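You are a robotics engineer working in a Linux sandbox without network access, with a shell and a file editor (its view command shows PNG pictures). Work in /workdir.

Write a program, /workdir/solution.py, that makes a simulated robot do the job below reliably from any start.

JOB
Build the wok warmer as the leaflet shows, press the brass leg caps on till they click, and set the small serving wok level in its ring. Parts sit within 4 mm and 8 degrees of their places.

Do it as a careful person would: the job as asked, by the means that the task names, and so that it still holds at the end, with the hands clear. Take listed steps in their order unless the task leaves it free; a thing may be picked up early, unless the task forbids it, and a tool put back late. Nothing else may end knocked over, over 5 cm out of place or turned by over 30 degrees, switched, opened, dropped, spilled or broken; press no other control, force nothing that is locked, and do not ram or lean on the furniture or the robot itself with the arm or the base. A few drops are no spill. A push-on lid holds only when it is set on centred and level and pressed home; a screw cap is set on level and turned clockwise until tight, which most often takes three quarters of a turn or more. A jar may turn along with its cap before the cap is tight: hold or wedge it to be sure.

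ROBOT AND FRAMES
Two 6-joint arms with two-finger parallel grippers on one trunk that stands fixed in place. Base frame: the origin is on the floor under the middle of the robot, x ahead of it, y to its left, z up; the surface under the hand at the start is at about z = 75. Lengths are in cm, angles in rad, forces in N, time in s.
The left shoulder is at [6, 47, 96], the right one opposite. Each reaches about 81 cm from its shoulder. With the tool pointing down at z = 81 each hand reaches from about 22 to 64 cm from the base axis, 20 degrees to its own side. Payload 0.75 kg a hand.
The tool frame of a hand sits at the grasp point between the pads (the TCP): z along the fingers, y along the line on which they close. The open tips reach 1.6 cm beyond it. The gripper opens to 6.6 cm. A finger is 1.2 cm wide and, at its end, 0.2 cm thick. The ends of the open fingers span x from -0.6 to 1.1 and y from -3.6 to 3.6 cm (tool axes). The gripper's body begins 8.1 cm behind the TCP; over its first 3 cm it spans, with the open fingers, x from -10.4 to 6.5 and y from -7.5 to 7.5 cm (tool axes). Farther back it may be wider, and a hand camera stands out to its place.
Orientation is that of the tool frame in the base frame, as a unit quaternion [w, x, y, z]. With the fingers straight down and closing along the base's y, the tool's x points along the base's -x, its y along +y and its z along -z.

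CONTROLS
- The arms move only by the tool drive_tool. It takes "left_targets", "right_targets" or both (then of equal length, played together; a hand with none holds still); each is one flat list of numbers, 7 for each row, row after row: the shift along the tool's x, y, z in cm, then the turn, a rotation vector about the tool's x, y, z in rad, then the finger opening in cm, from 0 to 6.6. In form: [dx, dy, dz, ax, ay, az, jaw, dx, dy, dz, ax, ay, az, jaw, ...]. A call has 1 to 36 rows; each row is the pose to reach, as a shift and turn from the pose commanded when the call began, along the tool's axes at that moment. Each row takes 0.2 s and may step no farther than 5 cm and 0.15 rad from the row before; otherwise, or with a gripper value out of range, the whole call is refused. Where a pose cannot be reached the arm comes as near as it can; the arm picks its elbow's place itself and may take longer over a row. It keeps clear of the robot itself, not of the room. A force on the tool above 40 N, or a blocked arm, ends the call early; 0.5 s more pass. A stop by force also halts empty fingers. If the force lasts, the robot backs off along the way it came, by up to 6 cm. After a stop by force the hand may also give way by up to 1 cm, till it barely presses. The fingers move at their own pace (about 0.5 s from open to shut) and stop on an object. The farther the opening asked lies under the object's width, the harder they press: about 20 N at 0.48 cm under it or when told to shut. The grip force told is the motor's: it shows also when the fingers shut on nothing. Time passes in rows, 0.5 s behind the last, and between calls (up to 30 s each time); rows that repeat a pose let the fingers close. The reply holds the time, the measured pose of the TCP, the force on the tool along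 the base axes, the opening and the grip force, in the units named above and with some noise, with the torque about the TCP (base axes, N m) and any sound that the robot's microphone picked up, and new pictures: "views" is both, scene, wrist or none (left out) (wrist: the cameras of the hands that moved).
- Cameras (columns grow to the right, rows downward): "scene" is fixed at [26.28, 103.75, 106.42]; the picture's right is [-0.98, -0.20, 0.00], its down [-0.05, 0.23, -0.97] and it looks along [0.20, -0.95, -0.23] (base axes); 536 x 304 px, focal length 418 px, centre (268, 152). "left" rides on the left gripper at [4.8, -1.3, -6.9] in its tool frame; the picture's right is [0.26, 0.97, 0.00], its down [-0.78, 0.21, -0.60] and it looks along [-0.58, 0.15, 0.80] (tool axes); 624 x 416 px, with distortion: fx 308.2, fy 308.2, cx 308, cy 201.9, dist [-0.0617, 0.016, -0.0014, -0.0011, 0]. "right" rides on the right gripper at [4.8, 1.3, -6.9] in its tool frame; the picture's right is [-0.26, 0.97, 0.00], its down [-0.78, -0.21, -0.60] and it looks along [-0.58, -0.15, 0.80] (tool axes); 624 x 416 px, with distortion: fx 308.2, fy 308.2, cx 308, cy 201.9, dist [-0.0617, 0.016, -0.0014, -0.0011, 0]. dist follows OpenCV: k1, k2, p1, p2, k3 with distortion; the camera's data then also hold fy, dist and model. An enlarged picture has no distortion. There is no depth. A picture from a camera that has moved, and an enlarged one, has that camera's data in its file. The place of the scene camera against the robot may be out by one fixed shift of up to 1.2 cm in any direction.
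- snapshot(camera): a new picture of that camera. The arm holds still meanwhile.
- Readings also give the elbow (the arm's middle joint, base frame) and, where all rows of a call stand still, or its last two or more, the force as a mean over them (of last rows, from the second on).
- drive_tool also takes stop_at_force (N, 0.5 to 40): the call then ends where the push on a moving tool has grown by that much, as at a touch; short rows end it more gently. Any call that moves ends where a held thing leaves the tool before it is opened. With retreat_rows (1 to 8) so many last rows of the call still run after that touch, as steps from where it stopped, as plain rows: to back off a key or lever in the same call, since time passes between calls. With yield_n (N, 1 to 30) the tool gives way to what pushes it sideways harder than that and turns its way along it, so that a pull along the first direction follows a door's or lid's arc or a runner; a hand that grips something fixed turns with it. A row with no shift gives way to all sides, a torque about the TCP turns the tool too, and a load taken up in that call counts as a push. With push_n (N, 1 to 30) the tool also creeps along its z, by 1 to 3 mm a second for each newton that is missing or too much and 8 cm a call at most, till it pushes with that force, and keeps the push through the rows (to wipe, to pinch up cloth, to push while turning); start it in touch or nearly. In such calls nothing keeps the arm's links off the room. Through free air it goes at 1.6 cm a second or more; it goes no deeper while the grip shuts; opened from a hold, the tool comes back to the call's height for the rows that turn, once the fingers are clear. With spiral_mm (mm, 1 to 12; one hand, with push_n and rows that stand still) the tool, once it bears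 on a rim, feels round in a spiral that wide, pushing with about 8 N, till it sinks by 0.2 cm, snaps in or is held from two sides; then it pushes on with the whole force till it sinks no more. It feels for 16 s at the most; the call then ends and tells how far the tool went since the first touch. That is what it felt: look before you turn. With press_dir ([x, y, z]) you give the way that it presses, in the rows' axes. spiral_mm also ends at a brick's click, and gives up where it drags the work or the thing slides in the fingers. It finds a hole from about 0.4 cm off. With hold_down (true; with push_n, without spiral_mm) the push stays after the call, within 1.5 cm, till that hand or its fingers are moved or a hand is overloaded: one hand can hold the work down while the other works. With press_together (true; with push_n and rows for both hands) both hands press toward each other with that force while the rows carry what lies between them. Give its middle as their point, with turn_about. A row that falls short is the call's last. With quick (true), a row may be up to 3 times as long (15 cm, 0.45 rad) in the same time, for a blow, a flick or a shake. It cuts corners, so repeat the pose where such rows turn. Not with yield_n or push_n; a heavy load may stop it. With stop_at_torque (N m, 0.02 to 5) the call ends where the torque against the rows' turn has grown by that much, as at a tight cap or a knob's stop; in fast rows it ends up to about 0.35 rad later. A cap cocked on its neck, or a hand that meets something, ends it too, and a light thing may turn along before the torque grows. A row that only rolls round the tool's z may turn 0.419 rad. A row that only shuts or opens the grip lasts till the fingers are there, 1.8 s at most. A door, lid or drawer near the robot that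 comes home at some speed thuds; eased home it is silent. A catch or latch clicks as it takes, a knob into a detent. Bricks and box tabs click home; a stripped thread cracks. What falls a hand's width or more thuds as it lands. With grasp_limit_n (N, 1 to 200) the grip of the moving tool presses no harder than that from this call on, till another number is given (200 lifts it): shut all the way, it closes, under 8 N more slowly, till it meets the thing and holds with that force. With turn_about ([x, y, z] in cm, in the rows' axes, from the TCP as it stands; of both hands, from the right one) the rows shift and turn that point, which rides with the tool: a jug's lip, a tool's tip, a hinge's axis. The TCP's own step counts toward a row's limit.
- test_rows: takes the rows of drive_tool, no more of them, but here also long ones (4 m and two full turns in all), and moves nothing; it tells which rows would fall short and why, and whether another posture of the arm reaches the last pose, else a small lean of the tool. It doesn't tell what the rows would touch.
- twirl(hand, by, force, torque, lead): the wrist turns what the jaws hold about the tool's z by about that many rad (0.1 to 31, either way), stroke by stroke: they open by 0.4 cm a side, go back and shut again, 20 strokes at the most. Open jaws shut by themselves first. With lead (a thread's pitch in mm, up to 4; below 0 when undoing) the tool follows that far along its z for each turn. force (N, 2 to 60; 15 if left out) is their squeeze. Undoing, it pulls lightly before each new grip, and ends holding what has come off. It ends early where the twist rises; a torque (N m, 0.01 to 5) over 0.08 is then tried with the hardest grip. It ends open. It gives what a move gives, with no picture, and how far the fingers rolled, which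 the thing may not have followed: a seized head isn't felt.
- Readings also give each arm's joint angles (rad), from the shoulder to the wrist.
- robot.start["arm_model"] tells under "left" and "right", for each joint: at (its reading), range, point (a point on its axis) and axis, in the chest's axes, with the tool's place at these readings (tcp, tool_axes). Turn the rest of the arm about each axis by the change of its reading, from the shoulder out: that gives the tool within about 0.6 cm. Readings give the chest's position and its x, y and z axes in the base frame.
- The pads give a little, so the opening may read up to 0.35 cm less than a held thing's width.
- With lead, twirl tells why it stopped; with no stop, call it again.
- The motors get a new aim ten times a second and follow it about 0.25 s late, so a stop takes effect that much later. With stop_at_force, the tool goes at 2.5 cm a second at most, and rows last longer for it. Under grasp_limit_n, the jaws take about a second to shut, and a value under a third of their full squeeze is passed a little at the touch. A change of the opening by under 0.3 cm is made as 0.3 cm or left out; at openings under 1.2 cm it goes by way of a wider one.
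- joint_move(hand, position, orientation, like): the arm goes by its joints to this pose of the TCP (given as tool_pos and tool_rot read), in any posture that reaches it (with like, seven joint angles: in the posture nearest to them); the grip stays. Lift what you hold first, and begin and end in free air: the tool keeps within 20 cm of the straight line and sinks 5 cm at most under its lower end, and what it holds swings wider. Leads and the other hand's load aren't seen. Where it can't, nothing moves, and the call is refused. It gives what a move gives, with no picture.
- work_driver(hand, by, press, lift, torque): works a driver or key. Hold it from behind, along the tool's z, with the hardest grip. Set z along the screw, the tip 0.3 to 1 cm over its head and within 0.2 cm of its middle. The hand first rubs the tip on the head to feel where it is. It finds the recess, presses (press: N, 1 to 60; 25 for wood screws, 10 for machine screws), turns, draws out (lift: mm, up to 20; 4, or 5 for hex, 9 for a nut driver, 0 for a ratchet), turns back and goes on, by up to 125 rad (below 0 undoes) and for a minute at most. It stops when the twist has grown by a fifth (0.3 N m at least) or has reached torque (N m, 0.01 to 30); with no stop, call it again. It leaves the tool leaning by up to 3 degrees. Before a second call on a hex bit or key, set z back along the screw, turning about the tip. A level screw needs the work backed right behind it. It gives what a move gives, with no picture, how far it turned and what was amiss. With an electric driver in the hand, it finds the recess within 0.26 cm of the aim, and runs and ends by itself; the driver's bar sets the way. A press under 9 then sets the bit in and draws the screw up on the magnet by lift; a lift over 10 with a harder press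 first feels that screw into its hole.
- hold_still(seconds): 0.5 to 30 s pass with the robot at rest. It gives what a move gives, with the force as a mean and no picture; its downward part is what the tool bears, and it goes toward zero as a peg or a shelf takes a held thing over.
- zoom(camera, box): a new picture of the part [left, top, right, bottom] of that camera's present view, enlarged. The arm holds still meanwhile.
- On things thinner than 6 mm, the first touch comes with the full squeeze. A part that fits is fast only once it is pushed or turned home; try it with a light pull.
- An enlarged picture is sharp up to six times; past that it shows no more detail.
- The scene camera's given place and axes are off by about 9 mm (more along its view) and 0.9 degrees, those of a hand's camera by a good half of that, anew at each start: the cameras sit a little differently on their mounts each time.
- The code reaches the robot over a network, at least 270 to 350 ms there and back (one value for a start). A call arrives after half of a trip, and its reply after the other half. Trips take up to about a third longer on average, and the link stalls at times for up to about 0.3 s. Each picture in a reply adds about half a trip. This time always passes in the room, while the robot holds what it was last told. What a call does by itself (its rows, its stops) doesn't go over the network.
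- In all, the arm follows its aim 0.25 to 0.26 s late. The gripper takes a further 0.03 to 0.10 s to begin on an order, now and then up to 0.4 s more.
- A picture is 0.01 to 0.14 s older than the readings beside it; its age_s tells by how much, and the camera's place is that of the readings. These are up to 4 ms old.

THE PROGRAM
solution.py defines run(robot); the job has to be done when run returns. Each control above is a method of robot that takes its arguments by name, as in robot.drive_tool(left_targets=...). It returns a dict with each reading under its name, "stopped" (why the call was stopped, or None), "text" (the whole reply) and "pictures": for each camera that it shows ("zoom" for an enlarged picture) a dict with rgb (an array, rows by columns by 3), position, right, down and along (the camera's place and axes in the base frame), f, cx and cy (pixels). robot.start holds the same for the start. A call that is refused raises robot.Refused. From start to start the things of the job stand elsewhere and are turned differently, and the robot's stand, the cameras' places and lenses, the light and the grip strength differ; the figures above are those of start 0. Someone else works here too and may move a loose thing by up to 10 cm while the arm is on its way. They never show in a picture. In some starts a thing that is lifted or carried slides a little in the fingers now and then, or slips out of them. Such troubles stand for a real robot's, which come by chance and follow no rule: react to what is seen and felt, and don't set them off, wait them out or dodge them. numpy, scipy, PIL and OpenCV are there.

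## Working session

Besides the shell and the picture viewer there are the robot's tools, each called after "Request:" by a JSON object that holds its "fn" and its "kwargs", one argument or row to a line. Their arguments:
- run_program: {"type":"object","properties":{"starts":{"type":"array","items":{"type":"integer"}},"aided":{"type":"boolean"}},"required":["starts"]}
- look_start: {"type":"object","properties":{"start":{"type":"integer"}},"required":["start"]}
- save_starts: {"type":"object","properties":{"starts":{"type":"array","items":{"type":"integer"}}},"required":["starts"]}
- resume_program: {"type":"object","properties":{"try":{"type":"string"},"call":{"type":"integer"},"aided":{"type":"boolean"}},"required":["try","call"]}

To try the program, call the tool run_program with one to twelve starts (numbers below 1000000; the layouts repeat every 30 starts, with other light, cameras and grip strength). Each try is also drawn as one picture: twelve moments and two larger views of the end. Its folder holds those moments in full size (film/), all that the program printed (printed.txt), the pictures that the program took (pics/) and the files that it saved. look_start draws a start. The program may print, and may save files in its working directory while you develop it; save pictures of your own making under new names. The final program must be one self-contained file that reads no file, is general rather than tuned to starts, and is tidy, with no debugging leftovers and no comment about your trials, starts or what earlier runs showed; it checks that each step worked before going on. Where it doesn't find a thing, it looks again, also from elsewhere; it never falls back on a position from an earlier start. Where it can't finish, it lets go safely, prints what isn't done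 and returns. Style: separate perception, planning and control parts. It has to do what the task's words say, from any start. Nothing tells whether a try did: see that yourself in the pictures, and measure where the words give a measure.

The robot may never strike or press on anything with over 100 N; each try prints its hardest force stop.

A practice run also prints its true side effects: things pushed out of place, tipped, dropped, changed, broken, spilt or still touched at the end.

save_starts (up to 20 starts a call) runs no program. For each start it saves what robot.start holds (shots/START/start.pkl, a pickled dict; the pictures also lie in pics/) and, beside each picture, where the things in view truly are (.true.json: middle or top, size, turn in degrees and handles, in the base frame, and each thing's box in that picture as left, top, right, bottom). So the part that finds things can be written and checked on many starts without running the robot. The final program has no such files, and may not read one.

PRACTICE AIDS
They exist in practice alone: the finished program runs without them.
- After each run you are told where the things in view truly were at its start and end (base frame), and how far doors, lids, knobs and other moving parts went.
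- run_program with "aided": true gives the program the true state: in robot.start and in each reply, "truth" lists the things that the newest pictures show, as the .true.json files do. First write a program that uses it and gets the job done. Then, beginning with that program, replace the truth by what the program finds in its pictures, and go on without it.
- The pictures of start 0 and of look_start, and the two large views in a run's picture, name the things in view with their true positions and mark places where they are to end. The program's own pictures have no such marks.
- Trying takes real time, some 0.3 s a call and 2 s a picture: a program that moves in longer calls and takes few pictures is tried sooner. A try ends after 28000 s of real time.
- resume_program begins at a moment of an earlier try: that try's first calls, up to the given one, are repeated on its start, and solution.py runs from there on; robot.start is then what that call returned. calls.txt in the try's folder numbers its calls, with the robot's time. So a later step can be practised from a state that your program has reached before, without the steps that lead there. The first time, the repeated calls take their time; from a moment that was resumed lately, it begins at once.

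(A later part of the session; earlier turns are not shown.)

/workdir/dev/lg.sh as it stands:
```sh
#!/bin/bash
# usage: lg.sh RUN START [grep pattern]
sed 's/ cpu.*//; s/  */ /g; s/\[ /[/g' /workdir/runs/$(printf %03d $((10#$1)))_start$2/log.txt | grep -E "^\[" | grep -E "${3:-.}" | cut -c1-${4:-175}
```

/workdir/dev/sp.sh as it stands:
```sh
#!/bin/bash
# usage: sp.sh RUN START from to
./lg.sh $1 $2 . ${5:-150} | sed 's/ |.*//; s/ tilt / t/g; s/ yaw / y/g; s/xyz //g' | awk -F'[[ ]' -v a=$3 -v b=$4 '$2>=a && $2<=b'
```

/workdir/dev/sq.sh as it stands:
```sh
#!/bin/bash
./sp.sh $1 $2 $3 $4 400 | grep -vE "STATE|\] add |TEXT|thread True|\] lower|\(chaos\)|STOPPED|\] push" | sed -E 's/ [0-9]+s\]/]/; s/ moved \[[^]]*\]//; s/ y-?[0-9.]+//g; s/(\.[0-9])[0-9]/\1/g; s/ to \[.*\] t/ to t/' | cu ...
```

Request:
{"fn": "run_program", "kwargs": {
  "starts": [50,51,52,53,54,55,56,57,58,59,60,61]
}}

```text
start 50: the program ran to its end; ended at 2173 s after 937 calls; force stops 0; side effects: none; picture: runs/026_start50/film.png
truly, at the start (base frame, cm): iron warmer base middle [39.1, 7.1, 76.1], turned 89.0 degrees; burner holder middle [44.3, -9.0, 77.2], turned 96.0 degrees; blue fuel cell middle [53.7, -9.1, 77.6], turned 5.0 degrees; brass flame collar middle [42.5, -22.4, 76.5], turned -74.0 degrees; green wind plate middle [51.8, -14.5, 78.7], turned 0.0 degrees; green wind plate middle [51.8, -21.5, 78.7], turned 0.0 degrees; green wind plate middle [51.8, -28.5, 78.7], turned 0.0 degrees; warmer leg middle [60.8, -12.5, 80.6], turned -90.0 degrees; warmer leg middle [60.8, -18.5, 80.6], turned -90.0 degrees; warmer leg middle [60.8, -24.5, 80.6], turned -90.0 degrees; warmer leg middle [60.8, -30.5, 80.6], turned -90.0 degrees; black wok ring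 middle [38.2, 31.9, 77.4], turned -87.0 degrees; small serving wok middle [58.6, 32.8, 79.0], turned -87.0 degrees; brass leg cap middle [42.3, -14.9, 76.6], turned -35.0 degrees; brass leg cap middle [55.9, -33.9, 76.6], turned 126.0 degrees; brass leg cap middle [52.1, -33.1, 76.6], turned -81.0 degrees
truly, at the end (base frame, cm): iron warmer base middle [36.6, 3.3, 76.1], turned 91.0 degrees; burner holder middle [36.5, 3.3, 77.3], turned 114.0 degrees; brass flame collar middle [36.4, 3.3, 79.4], turned -57.0 degrees; green wind plate middle [30.8, 3.2, 78.8], turned 91.0 degrees; green wind plate middle [36.7, -2.5, 78.8], turned 1.0 degrees; warmer leg middle [31.1, -2.3, 80.7], turned -42.0 degrees; warmer leg middle [42.2, -2.0, 80.7], turned -55.0 degrees; black wok ring middle [36.6, 3.3, 84.1], turned -179.0 degrees; small serving wok middle [36.6, 3.3, 86.5], turned -89.0 degrees; brass leg cap middle [42.2, -2.0, 85.1], turned -33.0 degrees; brass leg cap middle [31.1, -2.3, 85.1], turned -137.0 degrees; serving wok board middle [48.2, 32.4, 76.0], turned -87.0 degrees; folded work t-shirt middle [48.2, -52.9, 77.9], turned -89.0 degrees; warmer parts board middle [46.8, -21.5, 76.0], turned -90.0 degrees; folded work t-shirt middle [48.7, -52.3, 76.0], turned -91.0 degrees
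done 17 cpu 232

start 51: the program ran to its end; ended at 3074 s after 1143 calls; force stops 0; side effects: none; picture: runs/026_start51/film.png
truly, at the start (base frame, cm): iron warmer base middle [43.2, 6.8, 76.1], turned 100.0 degrees; burner holder middle [28.7, -12.2, 77.1], turned 174.0 degrees; blue fuel cell middle [39.4, -20.7, 77.6], turned 66.0 degrees; brass flame collar middle [28.1, -32.2, 76.2], turned -2.0 degrees; green wind plate middle [51.8, -14.5, 78.7], turned 0.0 degrees; green wind plate middle [51.8, -21.5, 78.7], turned 0.0 degrees; green wind plate middle [51.8, -28.5, 78.7], turned 0.0 degrees; warmer leg middle [60.8, -24.5, 80.6], turned -90.0 degrees; warmer leg middle [60.8, -30.5, 80.6], turned -90.0 degrees; black wok ring middle [39.5, 34.7, 77.4], turned -92.0 degrees; small serving wok middle [60.0, 33.8, 79.0], turned -92.0 degrees; brass leg cap middle [50.1, -24.2, 76.6], turned 161.0 degrees; brass leg cap middle [41.8, -13.2, 76.6], turned 99.0 degrees; brass leg cap middle [40.1, -32.2, 76.6], turned 96.0 degrees; brass leg cap middle [36.2, -12.7, 76.6], turned -173.0 degrees; warmer parts board middle [46.8, -21.5, 76.0], turned -90.0 degrees
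truly, at the end (base frame, cm): iron warmer base middle [39.3, 3.9, 76.1], turned 91.0 degrees; burner holder middle [39.3, 3.9, 77.3], turned -123.0 degrees; blue fuel cell middle [39.2, 3.8, 78.0], turned 98.0 degrees; brass flame collar middle [39.3, 3.8, 79.4], turned 143.0 degrees; green wind plate middle [39.2, 9.8, 78.8], turned 1.0 degrees; green wind plate middle [33.5, 3.7, 78.8], turned 91.0 degrees; green wind plate middle [39.3, -1.8, 78.8], turned 1.0 degrees; warmer leg middle [44.9, -1.4, 80.7], turned -89.0 degrees; warmer leg middle [44.7, 9.5, 80.7], turned -58.0 degrees; warmer leg middle [33.9, -1.7, 80.7], turned -95.0 degrees; black wok ring middle [39.3, 3.9, 84.1], turned -179.0 degrees; small serving wok middle [39.3, 3.9, 86.6], turned -88.0 degrees; brass leg cap middle [44.7, 9.5, 85.1], turned 40.0 degrees; brass leg cap middle [33.9, -1.7, 85.1], turned 129.0 degrees; brass leg cap middle [44.9, -1.4, 85.1], turned -172.0 degrees; serving wok board middle [49.5, 34.3, 76.0], turned -92.0 degrees
done 17 cpu 670

start 52: the program ran to its end; ended at 457 s after 154 calls; force stops 0; side effects: none; picture: runs/026_start52/film.png
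truly, at the start (base frame, cm): iron warmer base middle [54.3, 17.3, 76.1], turned -113.0 degrees; burner holder middle [42.5, -0.1, 77.2], turned 99.0 degrees; blue fuel cell middle [31.2, -1.5, 77.6], turned 146.0 degrees; brass flame collar middle [32.6, -22.0, 76.5], turned -21.0 degrees; green wind plate middle [51.8, -4.5, 78.7], turned 0.0 degrees; green wind plate middle [51.8, -11.5, 78.7], turned 0.0 degrees; green wind plate middle [51.8, -18.5, 78.7], turned 0.0 degrees; warmer leg middle [60.8, -2.5, 80.6], turned -90.0 degrees; warmer leg middle [60.8, -8.5, 80.6], turned -90.0 degrees; warmer leg middle [60.8, -14.5, 80.6], turned -90.0 degrees; warmer leg middle [60.8, -20.5, 80.6], turned -90.0 degrees; black wok ring middle [38.3, 44.0, 77.4], turned -90.0 degrees; small serving wok middle [58.8, 44.0, 79.0], turned -90.0 degrees; brass leg cap middle [48.9, -15.6, 76.6], turned 70.0 degrees; brass leg cap middle [44.3, -24.5, 76.6], turned -133.0 degrees; brass leg cap middle [40.5, -21.9, 76.6], turned -74.0 degrees
truly, at the end (base frame, cm): iron warmer base middle [54.3, 17.3, 76.1], turned -113.0 degrees; burner holder middle [42.5, -0.1, 77.2], turned 99.0 degrees; blue fuel cell middle [31.2, -1.5, 77.6], turned 146.0 degrees; brass flame collar middle [32.6, -22.0, 76.5], turned -21.0 degrees; green wind plate middle [51.8, -4.5, 78.7], turned 0.0 degrees; green wind plate middle [51.8, -11.5, 78.7], turned 0.0 degrees; green wind plate middle [51.8, -18.5, 78.7], turned 0.0 degrees; warmer leg middle [60.8, -2.5, 80.6], turned -90.0 degrees; warmer leg middle [60.8, -8.5, 80.6], turned -90.0 degrees; warmer leg middle [60.8, -14.5, 80.6], turned -90.0 degrees; warmer leg middle [60.8, -20.5, 80.6], turned -90.0 degrees; black wok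 ring middle [38.3, 44.0, 77.4], turned -90.0 degrees; small serving wok middle [58.8, 44.0, 79.0], turned -90.0 degrees; brass leg cap middle [53.1, 0.7, 76.6], turned 81.0 degrees; warmer parts board middle [46.8, -11.5, 76.0], turned -90.0 degrees; serving wok board middle [48.3, 44.0, 76.0], turned -90.0 degrees
ist(self.calibrate, arm, count)
    ~~~~~~~~~~~~^^^^^^^^^^^^^^^^^^^^^^^^^^^^
  File "solution.py", line 2701, in persist
    raise Unfinished(reason)
<run_path>.Unfinished: the right arm finds no way
 1 cpu 61

start 53: the program did not end by itself; ended at 170 s after 69 calls; force stops 0; side effects: none; picture: runs/026_start53/film.png
truly, at the start (base frame, cm): iron warmer base middle [59.9, 4.1, 76.1], turned 2.0 degrees; burner holder middle [43.4, -9.6, 77.2], turned -86.0 degrees; blue fuel cell middle [34.4, -18.9, 77.6], turned -110.0 degrees; brass flame collar middle [39.6, -29.5, 76.5], turned -117.0 degrees; green wind plate middle [51.8, -14.5, 78.7], turned 0.0 degrees; green wind plate middle [51.8, -21.5, 78.7], turned 0.0 degrees; green wind plate middle [51.8, -28.5, 78.7], turned 0.0 degrees; warmer leg middle [60.8, -12.5, 80.6], turned -90.0 degrees; warmer leg middle [60.8, -18.5, 80.6], turned -90.0 degrees; warmer leg middle [60.8, -24.5, 80.6], turned -90.0 degrees; warmer leg middle [60.8, -30.5, 80.6], turned -90.0 degrees; black wok ring middle [37.6, 31.9, 77.4], turned -83.0 degrees; small serving wok middle [58.0, 34.4, 79.0], turned -83.0 degrees; brass leg cap middle [54.2, -18.2, 76.6], turned 27.0 degrees; brass leg cap middle [29.4, -27.4, 76.6], turned 10.0 degrees; brass leg cap middle [32.7, -9.4, 76.6], turned -7.0 degrees
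truly, at the end (base frame, cm): iron warmer base middle [59.9, 4.1, 76.1], turned 2.0 degrees; burner holder middle [43.4, -9.6, 77.2], turned -86.0 degrees; blue fuel cell middle [34.4, -18.9, 77.6], turned -110.0 degrees; brass flame collar middle [39.6, -29.5, 76.5], turned -117.0 degrees; green wind plate middle [51.8, -14.5, 78.7], turned 0.0 degrees; green wind plate middle [51.8, -21.5, 78.7], turned 0.0 degrees; green wind plate middle [51.8, -28.5, 78.7], turned 0.0 degrees; warmer leg middle [60.8, -12.5, 80.6], turned -90.0 degrees; warmer leg middle [60.8, -18.5, 80.6], turned -90.0 degrees; warmer leg middle [60.8, -24.5, 80.6], turned -90.0 degrees; warmer leg middle [60.8, -30.5, 80.6], turned -90.0 degrees; black wok ring middle [37.6, 31.9, 77.4], turned -83.0 degrees; small serving wok middle [58.0, 34.4, 79.0], turned -83.0 degrees; brass leg cap middle [54.2, -18.2, 76.6], turned 27.0 degrees; brass leg cap middle [29.4, -27.4, 76.6], turned 10.0 degrees; brass leg cap middle [32.7, -9.4, 76.6], turned -7.0 degrees

start 54: the program did not end by itself; ended at 193 s after 74 calls; force stops 0; side effects: none; picture: runs/026_start54/film.png
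truly, at the start (base frame, cm): iron warmer base middle [54.8, 11.6, 76.1], turned -11.0 degrees; burner holder middle [30.8, -8.9, 77.2], turned -34.0 degrees; blue fuel cell middle [42.7, -16.3, 77.6], turned -87.0 degrees; brass flame collar middle [44.7, -24.7, 76.5], turned -158.0 degrees; green wind plate middle [52.8, -8.8, 78.7], turned 3.0 degrees; green wind plate middle [53.2, -15.7, 78.7], turned 3.0 degrees; green wind plate middle [53.6, -22.7, 78.7], turned 3.0 degrees; warmer leg middle [61.7, -6.3, 80.6], turned -87.0 degrees; warmer leg middle [62.0, -12.2, 80.6], turned -87.0 degrees; warmer leg middle [62.4, -18.2, 80.6], turned -87.0 degrees; warmer leg middle [62.7, -24.2, 80.6], turned -87.0 degrees; black wok ring middle [37.5, 39.1, 77.4], turned -90.0 degrees; small serving wok middle [58.0, 39.2, 79.0], turned -90.0 degrees; brass leg cap middle [48.8, -18.5, 76.6], turned -132.0 degrees; brass leg cap middle [55.6, -28.6, 76.6], turned 48.0 degrees; brass leg cap middle [28.5, -27.8, 75.7], turned 174.0 degrees
truly, at the end (base frame, cm): iron warmer base middle [54.8, 11.6, 76.1], turned -11.0 degrees; burner holder middle [30.8, -8.9, 77.2], turned -34.0 degrees; blue fuel cell middle [42.7, -16.3, 77.6], turned -87.0 degrees; brass flame collar middle [44.7, -24.7, 76.5], turned -158.0 degrees; green wind plate middle [52.8, -8.8, 78.7], turned 3.0 degrees; green wind plate middle [53.2, -15.7, 78.7], turned 3.0 degrees; green wind plate middle [53.6, -22.7, 78.7], turned 3.0 degrees; warmer leg middle [61.7, -6.3, 80.6], turned -87.0 degrees; warmer leg middle [62.0, -12.2, 80.6], turned -87.0 degrees; warmer leg middle [62.4, -18.2, 80.6], turned -87.0 degrees; warmer leg middle [62.7, -24.2, 80.6], turned -87.0 degrees; black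 wok ring middle [37.5, 39.1, 77.4], turned -90.0 degrees; small serving wok middle [58.0, 39.2, 79.0], turned -90.0 degrees; brass leg cap middle [48.8, -18.5, 76.6], turned -132.0 degrees; brass leg cap middle [55.6, -28.6, 76.6], turned 48.0 degrees; serving wok board middle [47.5, 39.1, 76.0], turned -90.0 degrees

start 55: the program ran to its end; ended at 2456 s after 1038 calls; force stops 0; side effects: none; picture: runs/026_start55/film.png
truly, at the start (base frame, cm): iron warmer base middle [42.1, 6.9, 76.1], turned 71.0 degrees; burner holder middle [41.3, -12.5, 77.2], turned -90.0 degrees; blue fuel cell middle [31.6, -11.5, 77.6], turned 35.0 degrees; brass flame collar middle [41.3, -30.5, 76.5], turned -90.0 degrees; green wind plate middle [51.8, -14.5, 78.7], turned 0.0 degrees; green wind plate middle [51.8, -21.5, 78.7], turned 0.0 degrees; green wind plate middle [51.8, -28.5, 78.7], turned 0.0 degrees; warmer leg middle [60.8, -12.5, 80.6], turned -90.0 degrees; warmer leg middle [60.8, -18.5, 80.6], turned -90.0 degrees; warmer leg middle [60.8, -24.5, 80.6], turned -90.0 degrees; warmer leg middle [60.8, -30.5, 80.6], turned -90.0 degrees; black wok ring middle [38.3, 34.0, 77.4], turned -90.0 degrees; small serving wok middle [58.8, 34.0, 79.0], turned -90.0 degrees; brass leg cap middle [57.2, -33.6, 76.6], turned -84.0 degrees; warmer parts board middle [46.8, -21.5, 76.0], turned -90.0 degrees; folded work t-shirt middle [48.2, -52.9, 77.9], turned -89.0 degrees
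truly, at the end (base frame, cm): iron warmer base middle [36.9, 3.9, 76.1], turned 58.0 degrees; burner holder middle [36.9, 4.0, 77.3], turned -77.0 degrees; blue fuel cell middle [36.9, 4.0, 78.0], turned 33.0 degrees; brass flame collar middle [36.9, 3.9, 79.4], turned -76.0 degrees; green wind plate middle [33.9, -1.1, 78.8], turned 149.0 degrees; green wind plate middle [40.0, 8.8, 78.8], turned 148.0 degrees; warmer leg middle [38.7, -3.7, 80.7], turned -91.0 degrees; warmer leg middle [44.5, 5.7, 80.7], turned -45.0 degrees; warmer leg middle [29.4, 2.1, 80.7], turned -14.0 degrees; warmer leg middle [35.1, 11.5, 80.7], turned -43.0 degrees; black wok ring middle [36.9, 3.9, 84.1], turned -122.0 degrees; small serving wok middle [36.9, 3.9, 86.5], turned -121.0 degrees; brass leg cap middle [35.1, 11.5, 85.1], turned -23.0 degrees; brass leg cap middle [38.7, -3.7, 85.1], turned 61.0 degrees; brass leg cap middle [44.5, 5.7, 85.1], turned -12.0 degrees; serving wok board middle [48.3, 34.0, 76.0], turned -90.0 degrees
done 17 cpu 336

start 56: the simulator could not run this start; take another

start 57: the program ran to its end; ended at 2256 s after 951 calls; force stops 0; side effects: none; picture: runs/026_start57/film.png
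truly, at the start (base frame, cm): iron warmer base middle [56.1, 6.7, 76.1], turned 0.0 degrees; burner holder middle [44.5, -8.9, 77.2], turned 171.0 degrees; blue fuel cell middle [43.0, -19.0, 77.6], turned -121.0 degrees; brass flame collar middle [31.8, -26.9, 76.5], turned 48.0 degrees; green wind plate middle [51.8, -14.5, 78.7], turned 0.0 degrees; green wind plate middle [51.8, -21.5, 78.7], turned 0.0 degrees; green wind plate middle [51.8, -28.5, 78.7], turned 0.0 degrees; warmer leg middle [60.8, -12.5, 80.6], turned -90.0 degrees; warmer leg middle [60.8, -18.5, 80.6], turned -90.0 degrees; warmer leg middle [60.8, -24.5, 80.6], turned -90.0 degrees; warmer leg middle [60.8, -30.5, 80.6], turned -90.0 degrees; black wok ring middle [38.1, 34.1, 77.4], turned -96.0 degrees; small serving wok middle [58.5, 31.8, 79.0], turned -96.0 degrees; brass leg cap middle [57.4, -11.1, 76.6], turned 69.0 degrees; brass leg cap middle [66.1, -29.6, 75.8], turned 114.0 degrees; brass leg cap middle [57.0, -24.7, 76.6], turned -37.0 degrees
truly, at the end (base frame, cm): iron warmer base middle [36.7, 3.6, 76.1], turned 5.0 degrees; burner holder middle [36.7, 3.6, 77.3], turned -169.0 degrees; blue fuel cell middle [36.8, 3.7, 78.0], turned -71.0 degrees; brass flame collar middle [36.8, 3.7, 79.4], turned 22.0 degrees; green wind plate middle [31.0, 3.1, 78.8], turned 95.0 degrees; warmer leg middle [41.7, 9.5, 80.7], turned -71.0 degrees; warmer leg middle [31.6, -2.4, 80.7], turned -39.0 degrees; warmer leg middle [42.6, -1.4, 80.7], turned -38.0 degrees; warmer leg middle [30.8, 8.6, 80.7], turned -54.0 degrees; black wok ring middle [36.7, 3.6, 84.1], turned -85.0 degrees; small serving wok middle [36.7, 3.6, 86.5], turned -175.0 degrees; brass leg cap middle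 [41.7, 9.5, 85.1], turned 120.0 degrees; brass leg cap middle [31.6, -2.4, 85.1], turned -47.0 degrees; brass leg cap middle [30.8, 8.6, 85.1], turned 12.0 degrees; serving wok board middle [48.0, 33.0, 76.0], turned -96.0 degrees; folded work t-shirt middle [48.2, -52.9, 77.9], turned -89.0 degrees
done 17 cpu 438

start 58: the program ran to its end; ended at 2266 s after 969 calls; force stops 0; side effects: none; picture: runs/026_start58/film.png
truly, at the start (base frame, cm): iron warmer base middle [50.6, -0.9, 76.1], turned -90.0 degrees; burner holder middle [46.3, -22.5, 77.2], turned -90.0 degrees; blue fuel cell middle [38.2, -19.0, 77.6], turned -161.0 degrees; brass flame collar middle [47.5, -30.9, 76.5], turned -82.0 degrees; green wind plate middle [56.8, -24.5, 78.7], turned 0.0 degrees; green wind plate middle [56.8, -31.5, 78.7], turned 0.0 degrees; green wind plate middle [56.8, -38.5, 78.7], turned 0.0 degrees; warmer leg middle [65.8, -22.5, 80.6], turned -90.0 degrees; warmer leg middle [65.8, -28.5, 80.6], turned -90.0 degrees; warmer leg middle [65.8, -34.5, 80.6], turned -90.0 degrees; warmer leg middle [65.8, -40.5, 80.6], turned -90.0 degrees; black wok ring middle [44.7, 24.6, 77.4], turned -93.0 degrees; small serving wok middle [65.2, 23.6, 79.0], turned -93.0 degrees; brass leg cap middle [35.8, -33.7, 76.6], turned -61.0 degrees; brass leg cap middle [33.7, -45.6, 75.8], turned -46.0 degrees; brass leg cap middle [37.3, -25.7, 76.6], turned 143.0 degrees
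truly, at the end (base frame, cm): iron warmer base middle [42.0, -5.1, 76.1], turned -95.0 degrees; burner holder middle [42.0, -5.0, 77.3], turned -127.0 degrees; green wind plate middle [47.8, -5.6, 78.8], turned 85.0 degrees; green wind plate middle [41.4, -10.8, 78.8], turned -5.0 degrees; warmer leg middle [36.0, -10.1, 80.7], turned -79.0 degrees; warmer leg middle [46.9, -11.1, 80.7], turned -65.0 degrees; warmer leg middle [37.0, 0.9, 80.7], turned -60.0 degrees; black wok ring middle [42.1, -5.1, 84.1], turned -95.0 degrees; small serving wok middle [42.0, -5.1, 86.5], turned -95.0 degrees; brass leg cap middle [36.0, -10.1, 85.1], turned 167.0 degrees; brass leg cap middle [37.0, 0.9, 85.1], turned 138.0 degrees; warmer parts board middle [51.8, -31.5, 76.0], turned -90.0 degrees; serving wok board middle [54.7, 24.1, 76.0], turned -93.0 degrees; folded work t-shirt middle [53.2, -62.9, 77.9], turned -89.0 degrees; folded work t-shirt middle [53.7, -62.3, 76.0], turned -91.0 degrees
done 17 cpu 306

start 59: the program did not end by itself; ended at 169 s after 71 calls; force stops 0; side effects: none; picture: runs/026_start59/film.png
truly, at the start (base frame, cm): iron warmer base middle [56.2, 1.5, 76.1], turned -170.0 degrees; burner holder middle [33.1, -14.4, 77.2], turned -157.0 degrees; blue fuel cell middle [41.3, -26.5, 77.6], turned -90.0 degrees; brass flame collar middle [42.9, -15.4, 76.5], turned 68.0 degrees; green wind plate middle [51.8, -19.5, 78.7], turned 0.0 degrees; green wind plate middle [51.8, -26.5, 78.7], turned 0.0 degrees; green wind plate middle [51.8, -33.5, 78.7], turned 0.0 degrees; warmer leg middle [60.8, -17.5, 80.6], turned -90.0 degrees; warmer leg middle [60.8, -23.5, 80.6], turned -90.0 degrees; warmer leg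 middle [60.8, -29.5, 80.6], turned -90.0 degrees; warmer leg middle [60.8, -35.5, 80.6], turned -90.0 degrees; black wok ring middle [39.2, 29.0, 77.4], turned -90.0 degrees; small serving wok middle [59.7, 28.9, 79.0], turned -90.0 degrees; brass leg cap middle [32.7, -31.6, 76.6], turned 145.0 degrees; brass leg cap middle [56.8, -30.2, 76.6], turned -136.0 degrees; brass leg cap middle [47.6, -23.4, 76.6], turned -176.0 degrees
truly, at the end (base frame, cm): iron warmer base middle [56.2, 1.5, 76.1], turned -170.0 degrees; burner holder middle [33.1, -14.4, 77.2], turned -157.0 degrees; blue fuel cell middle [41.3, -26.5, 77.6], turned -90.0 degrees; brass flame collar middle [42.9, -15.4, 76.5], turned 68.0 degrees; green wind plate middle [51.8, -19.5, 78.7], turned 0.0 degrees; green wind plate middle [51.8, -26.5, 78.7], turned 0.0 degrees; green wind plate middle [51.8, -33.5, 78.7], turned 0.0 degrees; warmer leg middle [60.8, -17.5, 80.6], turned -90.0 degrees; warmer leg middle [60.8, -23.5, 80.6], turned -90.0 degrees; warmer leg middle [60.8, -29.5, 80.6], turned -90.0 degrees; warmer leg middle [60.8, -35.5, 80.6], turned -90.0 degrees; black wok ring middle [39.2, 29.0, 77.4], turned -90.0 degrees; small serving wok middle [59.7, 28.9, 79.0], turned -90.0 degrees; brass leg cap middle [32.7, -31.6, 76.6], turned 145.0 degrees; brass leg cap middle [56.8, -30.2, 76.6], turned -136.0 degrees; brass leg cap middle [47.6, -23.4, 76.6], turned -176.0 degrees

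start 60: the program ran to its end; ended at 2357 s after 1009 calls; force stops 0; side effects: none; picture: runs/026_start60/film.png
truly, at the start (base frame, cm): iron warmer base middle [43.5, 16.9, 76.1], turned 16.0 degrees; burner holder middle [41.6, -2.5, 77.2], turned -87.0 degrees; blue fuel cell middle [42.0, -11.5, 77.6], turned -87.0 degrees; brass flame collar middle [35.4, -20.5, 76.5], turned 162.0 degrees; green wind plate middle [52.2, -4.0, 78.7], turned 3.0 degrees; green wind plate middle [52.5, -11.0, 78.7], turned 3.0 degrees; green wind plate middle [52.8, -18.0, 78.7], turned 3.0 degrees; warmer leg middle [61.1, -1.6, 80.6], turned -87.0 degrees; warmer leg middle [61.3, -7.5, 80.6], turned -87.0 degrees; warmer leg middle [61.6, -13.5, 80.6], turned -87.0 degrees; warmer leg middle [61.9, -19.5, 80.6], turned -87.0 degrees; black wok ring middle [36.6, 43.5, 77.4], turned -89.0 degrees; small serving wok middle [57.1, 43.9, 79.0], turned -89.0 degrees; brass leg cap middle [33.7, -11.5, 76.6], turned 150.0 degrees; brass leg cap middle [26.7, -1.1, 75.7], turned 151.0 degrees; brass leg cap middle [28.6, -10.1, 75.7], turned -47.0 degrees
truly, at the end (base frame, cm): iron warmer base middle [39.1, 13.3, 76.1], turned 12.0 degrees; burner holder middle [39.1, 13.3, 77.3], turned -75.0 degrees; brass flame collar middle [39.1, 13.5, 79.4], turned 55.0 degrees; green wind plate middle [37.9, 19.0, 78.8], turned -169.0 degrees; green wind plate middle [33.1, 12.0, 78.8], turned 102.0 degrees; green wind plate middle [44.7, 14.6, 78.8], turned 103.0 degrees; warmer leg middle [43.3, 19.8, 80.7], turned 162.0 degrees; warmer leg middle [32.6, 17.6, 80.7], turned -32.0 degrees; warmer leg middle [34.8, 6.8, 80.7], turned -32.0 degrees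; warmer leg middle [45.6, 9.1, 80.7], turned -47.0 degrees; black wok ring middle [39.1, 13.3, 84.1], turned -168.0 degrees; small serving wok middle [39.0, 13.3, 86.5], turned -167.0 degrees; brass leg cap middle [43.3, 19.8, 85.1], turned 177.0 degrees; brass leg cap middle [34.8, 6.8, 85.1], turned 132.0 degrees; brass leg cap middle [45.6, 9.1, 85.1], turned -79.0 degrees; brass leg cap middle [32.6, 17.6, 85.1], turned -146.0 degrees
done 17 cpu 428

start 61: the program ran to its end; ended at 2059 s after 918 calls; force stops 0; side effects: none; picture: runs/026_start61/film.png
truly, at the start (base frame, cm): iron warmer base middle [47.2, 6.4, 76.1], turned -88.0 degrees; burner holder middle [46.0, -8.9, 77.2], turned -73.0 degrees; blue fuel cell middle [38.2, -14.3, 77.6], turned 79.0 degrees; brass flame collar middle [32.0, -31.5, 76.5], turned 130.0 degrees; green wind plate middle [51.3, -14.3, 78.7], turned 3.0 degrees; green wind plate middle [51.6, -21.3, 78.7], turned 3.0 degrees; green wind plate middle [51.9, -28.3, 78.7], turned 3.0 degrees; warmer leg middle [60.2, -11.9, 80.6], turned -87.0 degrees; warmer leg middle [60.5, -17.9, 80.6], turned -87.0 degrees; warmer leg middle [60.8, -23.9, 80.6], turned -87.0 degrees; warmer leg middle [61.0, -29.9, 80.6], turned -87.0 degrees; black wok ring middle [38.7, 33.0, 77.4], turned -89.0 degrees; small serving wok middle [59.2, 33.4, 79.0], turned -89.0 degrees; brass leg cap middle [49.9, -24.2, 76.6], turned 167.0 degrees; brass leg cap middle [57.3, -14.1, 76.6], turned 170.0 degrees; brass leg cap middle [30.0, -21.4, 76.6], turned -138.0 degrees
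truly, at the end (base frame, cm): iron warmer base middle [36.4, 3.1, 76.1], turned -90.0 degrees; burner holder middle [36.3, 3.1, 77.3], turned -87.0 degrees; brass flame collar middle [36.4, 3.0, 79.4], turned 146.0 degrees; green wind plate middle [42.2, 3.0, 78.8], turned 90.0 degrees; green wind plate middle [36.5, -2.7, 78.8], turned 0.0 degrees; warmer leg middle [31.0, -2.4, 80.7], turned -43.0 degrees; warmer leg middle [41.9, -2.3, 80.7], turned -59.0 degrees; black wok ring middle [36.4, 3.1, 84.1], turned -180.0 degrees; small serving wok middle [36.4, 3.0, 86.5], turned -90.0 degrees; brass leg cap middle [31.0, -2.4, 85.1], turned 152.0 degrees; brass leg cap middle [41.9, -2.3, 85.1], turned -138.0 degrees; serving wok board middle [48.7, 33.2, 76.0], turned -89.0 degrees; folded work t-shirt middle [48.2, -52.9, 77.9], turned -89.0 degrees; warmer parts board middle [46.6, -21.5, 76.0], turned -87.0 degrees; folded work t-shirt middle [48.7, -52.3, 76.0], turned -91.0 degrees
done 17 cpu 237
```

```bash
cd /workdir/dev; for s in 53 54 59; do echo == $s; tail -3 ../runs/026_start$s/log.txt | cut -c1-200; cat ../runs/026_start$s/printed.txt | tail -5; tail -2 ../runs/026_start$s/calls.txt | cut -c1-150; done; ls ../runs | grep 026; dmesg 2>/dev/null | tail -20; free -m; echo == 52; ./lg.sh 26 52 | tail -30
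```

```text
== 53
[56 138s] search flame collar [ 40.5 -29.2  76.5] t1 cpu 1.7
[56 138s] search burner holder [44.  -9.2 77.3] t1 cpu 2.1
[69 170s] search wok ring [38.  32.4 77.5] t0 cpu 9.0
68 168.5 s drive_tool
69 169.6 s drive_tool
== 54
[61 161s] search flame collar [ 44.9 -24.5  76.5] t1 cpu 1.8
[61 161s] search burner holder [30.8 -8.7 77.3] t0 cpu 2.3
[74 193s] search wok ring [37.3 39.4 77.5] t0 cpu 41.9
73 191.8 s drive_tool
74 192.9 s drive_tool
== 59
[58 139s] search fuel cell [ 41.1 -26.9  77.5] t1 cpu 2.3
[58 139s] search flame collar [ 42.8 -15.8  76.4] t1 cpu 1.7
[58 139s] search burner holder [ 32.9 -14.7  77.4] t1 cpu 2.2
70 168.1 s drive_tool
71 169.1 s drive_tool
026_start50
026_start51
026_start52
026_start53
026_start54
026_start55
026_start56
026_start57
026_start58
026_start59
026_start60
026_start61
               total        used        free      shared  buff/cache   available
Mem:            3984         377        3465          13         380        3607
Swap:              0           0           0
== 52
[106 320s] add right surprise 0.5 sup 0.72 seen 0.96 base xyz [52.78 17.87 75. ] tilt 0.0 yaw -112.9
[108 326s] add right surprise 2.5 sup 0.74 seen 0.69 base xyz [52.86 17.97 75. ] tilt 0.0 yaw -112.7
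[108 326s] TROUBLE the right arm finds no way | calibrate:2719 calibrate:2082 go:2012 travel:2005
[110 333s] add right surprise 0.4 sup 0.68 seen 0.99 base xyz [52.86 17.97 75. ] tilt 0.0 yaw -112.7
[112 339s] add right surprise 0.5 sup 0.67 seen 0.81 base xyz [52.86 17.96 75. ] tilt 0.0 yaw -112.8
[114 346s] add right surprise 0.8 sup 0.67 seen 0.81 base xyz [52.85 17.94 75. ] tilt 0.0 yaw -112.8
[116 353s] add right surprise 0.4 sup 0.72 seen 1.00 base xyz [52.85 17.93 75. ] tilt 0.0 yaw -112.8
[118 359s] add right surprise 0.4 sup 0.68 seen 1.00 base xyz [52.85 17.93 75. ] tilt 0.0 yaw -112.8
[118 359s] TROUBLE the right arm finds no way | calibrate:2719 calibrate:2082 go:2012 travel:2005
[120 366s] add right surprise 0.8 sup 0.69 seen 0.99 base xyz [52.84 17.92 75. ] tilt 0.0 yaw -112.8
[122 372s] add right surprise 0.5 sup 0.68 seen 0.81 base xyz [52.84 17.92 75. ] tilt 0.0 yaw -112.8
[124 378s] add right surprise 0.6 sup 0.67 seen 0.80 base xyz [52.84 17.9 75. ] tilt 0.0 yaw -112.8
[126 384s] add right surprise 0.2 sup 0.68 seen 1.00 base xyz [52.83 17.9 75. ] tilt 0.0 yaw -112.8
[128 391s] add right surprise 0.3 sup 0.71 seen 1.00 base xyz [52.83 17.9 75. ] tilt 0.0 yaw -112.8
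[128 391s] TROUBLE the right arm finds no way | calibrate:2719 calibrate:2082 go:2012 travel:2005
[130 397s] add right surprise 0.6 sup 0.69 seen 0.95 base xyz [52.83 17.9 75. ] tilt 0.0 yaw -112.8
[132 402s] add right surprise 0.3 sup 0.67 seen 0.83 base xyz [52.83 17.89 75. ] tilt 0.0 yaw -112.8
[134 409s] add right surprise 0.8 sup 0.66 seen 0.81 base xyz [52.82 17.87 75. ] tilt 0.0 yaw -112.8
[136 414s] add right surprise 0.8 sup 0.69 seen 1.00 base xyz [52.81 17.87 75. ] tilt 0.0 yaw -112.9
[138 418s] add right surprise 0.4 sup 0.71 seen 1.00 base xyz [52.82 17.87 75. ] tilt 0.0 yaw -112.8
[142 429s] add right surprise 0.4 sup 0.69 seen 0.99 base xyz [52.82 17.87 75. ] tilt 0.0 yaw -112.8
[142 429s] TROUBLE the right arm finds no way | calibrate:2719 calibrate:2082 go:2012 travel:2005
[144 433s] add right surprise 0.6 sup 0.68 seen 0.97 base xyz [52.81 17.87 75. ] tilt 0.0 yaw -112.9
[146 438s] add right surprise 0.5 sup 0.68 seen 0.86 base xyz [52.81 17.86 75. ] tilt 0.0 yaw -112.9
[148 443s] add right surprise 0.7 sup 0.67 seen 0.78 base xyz [52.8 17.84 75. ] tilt 0.0 yaw -112.9
[150 447s] add right surprise 0.5 sup 0.70 seen 1.00 base xyz [52.79 17.84 75. ] tilt 0.0 yaw -112.9
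[152 452s] add right surprise 0.6 sup 0.72 seen 1.00 base xyz [52.8 17.83 75. ] tilt 0.0 yaw -112.9
[154 457s] add right surprise 6.6 sup 0.67 seen 0.98 base xyz [53.02 18.46 75. ] tilt 0.0 yaw -112.9
[154 457s] TROUBLE the right arm finds no way | calibrate:2719 calibrate:2082 go:2012 travel:2005
[154 457s] Traceback (most recent call last):
```

```bash
cd /workdir/dev; ./lg.sh 26 52 | head -32; for s in 50 51 55 57 58 60 61; do echo == $s; ./lg.sh 26 $s "TROUBLE|FIND|NUDGE|rejected|REFUSED|STOPPED|BASE MOVED|AGAIN|False"; done
```

```text
[3 6s] add left surprise inf sup 0.73 seen 0.78 base xyz [54.95 16.95 75. ] tilt 0.0 yaw -25.2
[5 11s] add left surprise 1.5 sup 0.69 seen 0.97 base xyz [54.79 17.72 75. ] tilt 0.0 yaw -22.9
[8 19s] add left surprise 0.4 sup 0.69 seen 0.73 base xyz [54.83 17.73 75. ] tilt 0.0 yaw -22.9
[10 26s] add left surprise 0.8 sup 0.64 seen 0.84 base xyz [54.83 17.67 75. ] tilt 0.0 yaw -23.0
[12 32s] add left surprise 0.6 sup 0.69 seen 0.79 base xyz [54.88 17.62 75. ] tilt 0.0 yaw -23.2
[14 39s] add left surprise 1.0 sup 0.62 seen 1.00 base xyz [54.88 17.67 75. ] tilt 0.0 yaw -23.1
[17 48s] add left surprise 0.2 sup 0.72 seen 0.82 base xyz [54.88 17.67 75. ] tilt 0.0 yaw -23.1
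[19 54s] add left surprise 0.6 sup 0.63 seen 0.83 base xyz [54.87 17.68 75. ] tilt 0.0 yaw -23.1
[21 59s] add left surprise 0.4 sup 0.60 seen 0.79 base xyz [54.87 17.68 75. ] tilt 0.0 yaw -23.1
[24 68s] add right surprise inf sup 0.71 seen 0.83 base xyz [52.1 18.52 75. ] tilt 0.0 yaw -110.3
[26 72s] add right surprise 1.5 sup 0.67 seen 0.74 base xyz [52.8 18.08 75. ] tilt 0.0 yaw -111.6
[28 76s] add right surprise 1.5 sup 0.72 seen 0.97 base xyz [52.8 17.73 75. ] tilt 0.0 yaw -113.1
[30 80s] add right surprise 3.1 sup 0.67 seen 0.98 base xyz [52.74 18.4 75. ] tilt 0.0 yaw -112.3
[32 85s] add right surprise 2.1 sup 0.72 seen 0.68 base xyz [52.79 18.31 75. ] tilt 0.0 yaw -112.7
[34 88s] add right surprise 1.6 sup 0.71 seen 0.94 base xyz [52.93 18.33 75. ] tilt 0.0 yaw -112.4
[36 93s] add right surprise 3.8 sup 0.72 seen 0.71 base xyz [53.15 18.43 75. ] tilt 0.0 yaw -112.2
[36 93s] TROUBLE the right arm finds no way | calibrate:2719 calibrate:2082 go:2012 travel:2005
[38 97s] add right surprise 0.9 sup 0.68 seen 0.97 base xyz [53.17 18.41 75. ] tilt 0.0 yaw -112.3
[40 100s] add right surprise 1.1 sup 0.68 seen 0.77 base xyz [53.16 18.46 75. ] tilt 0.0 yaw -112.2
[42 104s] add right surprise 1.5 sup 0.70 seen 0.78 base xyz [53.15 18.34 75. ] tilt 0.0 yaw -112.4
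[44 108s] add right surprise 0.8 sup 0.73 seen 1.00 base xyz [53.14 18.37 75. ] tilt 0.0 yaw -112.3
[46 111s] add right surprise 0.8 sup 0.70 seen 0.99 base xyz [53.12 18.37 75. ] tilt 0.0 yaw -112.3
[46 111s] TROUBLE the right arm finds no way | calibrate:2719 calibrate:2082 go:2012 travel:2005
[48 115s] add right surprise 0.8 sup 0.68 seen 0.99 base xyz [53.12 18.36 75. ] tilt 0.0 yaw -112.3
[50 118s] add right surprise 0.9 sup 0.67 seen 0.79 base xyz [53.13 18.38 75. ] tilt 0.0 yaw -112.3
[52 122s] add right surprise 1.6 sup 0.69 seen 0.77 base xyz [53.09 18.31 75. ] tilt 0.0 yaw -112.4
[54 125s] add right surprise 0.4 sup 0.72 seen 1.00 base xyz [53.1 18.32 75. ] tilt 0.0 yaw -112.4
[56 129s] add right surprise 0.5 sup 0.70 seen 0.99 base xyz [53.09 18.32 75. ] tilt 0.0 yaw -112.3
[56 129s] TROUBLE the right arm finds no way | calibrate:2719 calibrate:2082 go:2012 travel:2005
[58 132s] add right surprise 0.3 sup 0.69 seen 0.98 base xyz [53.08 18.32 75. ] tilt 0.0 yaw -112.3
[60 136s] add right surprise 1.5 sup 0.69 seen 0.75 base xyz [53.05 18.26 75. ] tilt 0.0 yaw -112.4
[62 139s] add right surprise 1.1 sup 0.68 seen 0.80 base xyz [53.04 18.26 75. ] tilt 0.0 yaw -112.4
== 50
[394 938s] thread False
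[495 1138s] thread False
[516 1179s] thread False
[537 1221s] thread False
[539 1226s] TROUBLE the leg does not go in | persist:2698 mount:2778 deliver:2621 insert:2608
[540 1228s] AGAIN to xyz [42.51 -1.74 76. ] tilt 0.0 yaw 91.5
[601 1359s] thread False
== 51
[467 1166s] TROUBLE the leg has slipped | persist:2698 mount:2778 deliver:2617 feel:2513
[469 1170s] FIND leg [48.81 -6.77 84.96] 4
[483 1217s] study rejected
[488 1231s] study rejected
[492 1242s] study rejected
[497 1285s] study rejected
[502 1299s] study rejected
[506 1309s] study rejected
[529 1393s] study rejected
[533 1402s] study rejected
[538 1414s] study rejected
[542 1454s] study rejected
[547 1474s] study rejected
[551 1486s] study rejected
[569 1556s] study rejected
[574 1568s] study rejected
[579 1581s] study rejected
[584 1624s] study rejected
[589 1640s] study rejected
[593 1652s] study rejected
[593 1652s] TROUBLE a leg is nowhere to be seen | persist:2697 set_right:2715 find:2326
[633 1739s] FIND leg [47.24 -21.95 76.05] 4
[646 1784s] study rejected
[650 1794s] study rejected
[654 1834s] study rejected
[658 1843s] study rejected
[662 1853s] study rejected
[685 1942s] study rejected
[690 1956s] NUDGE right side [44.67 -8.73 77.85] [49.6 -6.44 77.85]
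[710 1996s] TROUBLE no hand can bring a leg to its place | persist:2698 mount:2776 next_move:2768
[710 1996s] FIND leg [52.69 -5.38 75.73] 4
[759 2167s] STOPPED stopped in row 16 (right hand): the held thing left the tool; the commanded pose is now the measured one st position: [-0.0, 0.0, 96.02] chest axes: [[1.0,
[759 2167s] TROUBLE the right arm did not arrive (stopped in row 16 (right hand): the held thing left the tool; the commanded pose is now the measured one) | mount:2778 delive
[761 2172s] FIND leg [35.9 -14.42 83.78] 4
[1114 3011s] thread False
== 55
[99 314s] STOPPED None ture; short by 0.0 cm and 0.105 rad) right joints allow a turn about the tool's z of: [1.92, -4.014] chest position: [-0.0, 0.02, 95.99] chest axes: [[1
[100 317s] TROUBLE the fingers have shut on the wrong thing | persist:2698 bring_base_near:2734 draw:2464 clasp:2447
[103 322s] TROUBLE the base is not where it was | persist:2698 bring_base_near:2734 draw:2463
[383 952s] thread False
[740 1730s] thread False
[837 1948s] NUDGE right side [66.05 -11.64 78.03] [64.29 -7.57 78.03]
[855 1989s] TROUBLE no hand can bring a leg cap to its place | persist:2698 mount:2776 next_move:2768
[855 1989s] FIND leg cap [64.37 -6.62 75.17] 4
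[866 2015s] NUDGE right side [65.16 -8.94 77.99] [62.99 -5.7 77.99]
[884 2050s] TROUBLE no hand can bring a leg cap to its place | persist:2698 mount:2776 next_move:2768
[884 2050s] FIND leg cap [63.14 -3.94 75.1 ] 4
== 57
[593 1351s] thread False
[871 2084s] seat False hand off [-0.04 0.17 0.8 0.65 -0.43 0. ] force [-0.7 -1.3 0.8]
== 58
[130 419s] STOPPED stopped in row 4 (right hand): the held thing left the tool; the commanded pose is now the measured one t position: [-0.01, -0.0, 96.01] chest axes: [[1.0, 
[130 419s] TROUBLE the right arm did not arrive (stopped in row 4 (right hand): the held thing left the tool; the commanded pose is now the measured one) | mount:2778 deliver:
[132 424s] FIND burner holder [44.83 -15.49 80.42] 1
[296 771s] thread False
[391 957s] thread False
[433 1055s] TROUBLE the left arm did not arrive (held back) | watch:2351 go:2012 travel:2006 move:1215
[435 1059s] AGAIN to xyz [47.61 -0.05 76. ] tilt 0.0 yaw -95.1
[636 1517s] gauge 0.88 moved [0.43 -0.25 0.1 0.75 -1.63 0.2 ] off place [-0.53 -0.14 2.9 -0.26 -1.04 -0. ] | 0.69/169[-0.01 -0.1 0.11 0.51] 0.56/655[0.54 -0.25 0.34 0.25] BASE
[654 1556s] gauge 0.29 0.48 0.90 moved [-0.53 0.23 0.01 -1.11 0.71 0.53] off place [-0.08 -0.12 0.37 -1.3 1.49 0.02] | 0.65/147[-0.57 0.15 0.09 0.17] 0.53/479[-0.56 0.1 0.14 0
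[710 1696s] thread False
[731 1732s] thread False
[931 2171s] TROUBLE the wok has not stayed in its place | persist:2698 mount:2780 check:2636
== 60
[129 354s] TROUBLE a finger has met something | mount:2777 take:2502 clasp:2441 approach:2437
[245 583s] thread False
[352 808s] NUDGE right side [52.93 -16.73 82.68] [53.59 -21.59 82.68]
[369 856s] TROUBLE no hand can bring a wind plate to its place | persist:2698 mount:2776 next_move:2768
[369 856s] FIND wind plate [52.43 -20.03 78.2 ] 3
[382 888s] NUDGE right side [52.98 -18.09 82.9 ] [53.92 -22.9 82.9 ]
[401 936s] TROUBLE no hand can bring a wind plate to its place | persist:2698 mount:2776 next_move:2768
[401 936s] FIND wind plate [53.5 -23.59 78.22] 3
[907 2141s] TROUBLE a finger has met something | mount:2777 take:2502 clasp:2441 approach:2437
== 61
[214 549s] thread False
[310 748s] thread False
[331 786s] thread False
[471 1066s] thread False
```

```bash
cd /workdir/dev; ./sq.sh 26 60 225 450 190; cat np.py
```

```text
[228] gauge 0.7 off place [-0.2 -0.2 2.6 -1.3 -0.0 0.0]
[237] gauge 0.7 off place [-0.1 -0.1 0.7 -0.4 0.0 0. ]
[245] gauge 0.7 off place [0.2 0.3 1.4 0.6 -0.9 -0. ]
[245] thread False
[249] gauge 0.7 off place [0.2 0.1 2.8 -0.1 -1. -0. ]
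[258] gauge 0.7 off place [0.1 0.0 1.5 0.3 0.2 0. ]
[266] gauge 0.8 off place [-0.0 0.0 0.4 -0.1 0.0 0. ]
[267] seat True hand off [-0.0 0.1 0.0 -0.1 -0.0 0. ] force [-7.3 -13.8 4. ]
[272] gauge 0.7 off place [-0. 0.1 0.0 0.1 -0.1 -0. ]
[272] transfer detour
[272] transfer detour
[272] TAKE wind plate left [52.0 -3.8 75.9 ] t0.0 pitch 50/50 cost 7.5 to t0.0
[277] inspect 0.8 [52.1 -3.8 75.8] t0.1
[284] clasp width 0.1 off [0.1 -0.0 -0.0 -0.2 0.2 -0.3 ]
[291] gauge 0.7 off place [0.0 -0.0 4.1 -1.5 0.5 -0.6]
[300] gauge 0.7 off place [-0.1 -0.1 1.3 -0.6 0.7 0.4]
[308] gauge 0.7 off place [-0.0 -0.0 0.3 -0.0 -0.7 0.1]
[309] seat True hand off [0.0 -0.0 0.0 0.3 -0.1 -0.3] force [-9.7 5.2 3.6]
[313] gauge 0.7 off place [0.0 -0.0 0.0 -0.3 -0.2 -0.3]
[313] TAKE wind plate right [52.3 -10.8 75.9 ] t0.0 pitch 30/30 cost 2.2 to t0.0
[317] inspect 0.8 [52.4 -10.9 75.7] t0.2
[324] clasp width 0.1 off [0.1 0.0 0.0 0.1 -0.4 0.1]
[331] gauge 0.8 off place [0.3 -0.1 3.8 -0.4 -0.6 -0.1]
[338] gauge 0.7 off place [-0.1 -0.1 1.5 -0.4 -0.0 -0.2 ]
[346] gauge 0.6 off place [-0.0 -0.0 0.4 -0.2 0.3 0.6]
[347] seat True hand off [0.0 -0.0 0.0 -0.2 -0.0 0.2] force [1.4 1.6 7.3]
[352] gauge 0.7 off place [-0.0 -0.0 0.0 1.9 -4.7 0.2]
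[352] transfer none
[352] NUDGE right side [52.9 -16.7 82.6] [53.5 -21.5 82.6]
[355] inspect 0.8 [52.6 -17.9 75.8] t0.4
[369] TROUBLE no hand can bring a wind plate to its place
[369] FIND wind plate [52.4 -20.0 78.2 ] 3
[378] berthed wind plate [52.7 -18.5 78.8] t16
[382] study 0.8 [52.6 -17.7 76.2] t15.5
[382] transfer none
[382] NUDGE right side [52.9 -18.0 82.9 ] [53.9 -22.9 82.9 ]
[385] inspect 0.6 [52.6 -17.7 76.1] t15.9
[401] TROUBLE no hand can bring a wind plate to its place
[401] FIND wind plate [53.5 -23.5 78.2] 3
[409] search wind plate [52.8 -20.5 76.6] t78
[413] study 0.7 [52.9 -23.2 76.1] t78.5
[413] transfer detour
[413] TAKE wind plate right [52.9 -23.2 76.1] t78.5 pitch 12/5 cost 66.7 shallow to t90.0
[416] inspect 0.6 [52.9 -23.2 76.1] t78.6
[425] clasp width 5.4 off [0.1 -0.0 0.0 -0.0 -0.1 0.0]
[438] transfer detour
[438] TAKE wind plate left [42.8 -6.0 76.2] t90.2 pitch 55/35 cost 41.3 shallow to t90.0
[442] inspect 0.9 [42.8 -6.3 76.0] t90.1
[450] clasp width 5.4 off [-0.0 -0.0 0.0 0.0 0.5 0.4]
exec(open('/workdir/dev/pl3.py').read().split("if __name__")[0])
def noplans(s,run=25):
    d=rundir(run,s);st=events(d,'start')[0][2]['reply']
    for k,n,e in events(d,'noplan'):
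        w=world_of(e['world']);t=w.things[e['index']];pl=Planner(FakeRig(st),w)
        mouth=DESIGN[t.shape][0]
        yield n,w,t,pl,Place(e['goal'],mouth,w.base)
def draw(w,t=None,size=500,centre=None,half=22):
    im=np.full((size,size,3),60,np.uint8);c=(t.centre if centre is None else centre)[:2];k=size/2/half
    for o in w.boards+w.things:
        C=o.cloud;col=(255,60,60) if o is t else (200,170,110) if o in w.boards else {PLATE:(40,200,120),BASE:(130,130,130)}.get(o.shape,(230,230,230))
        for p in C: cv2.circle(im,(int(size/2-(p[1]-c[1])*k),int(size/2-(p[0]-c[0])*k)),1,col,-1)
    return im
if __name__=='__main__':
  ims=[];L=[]
  for s in(42,46,47,48):
    for n,w,t,pl,goal in noplans(s):
        if t.shape is not PLATE: continue
        ob=w.obstacles(t)
        g=[['%.0f'%best_grip(G.costs,Options(a,G,t.pose,ob,G.opening))[1] for a in pl.rig.arms] for G in GRIPS[PLATE]]
        print(s,n,t.centre.round(1),'tilt %.0f'%np.degrees(angle_between(t.pose[:3,1]*np.sign(t.pose[2,1]),UP)),'mounted',sum(p.mounted for p in w.all_of(PLATE)),g,len(pl.stopovers(t)))
        ims.append(draw(w,t,300));L.append('%d/%d'%(s,n))
  sheet(ims,5,labels=L)
```

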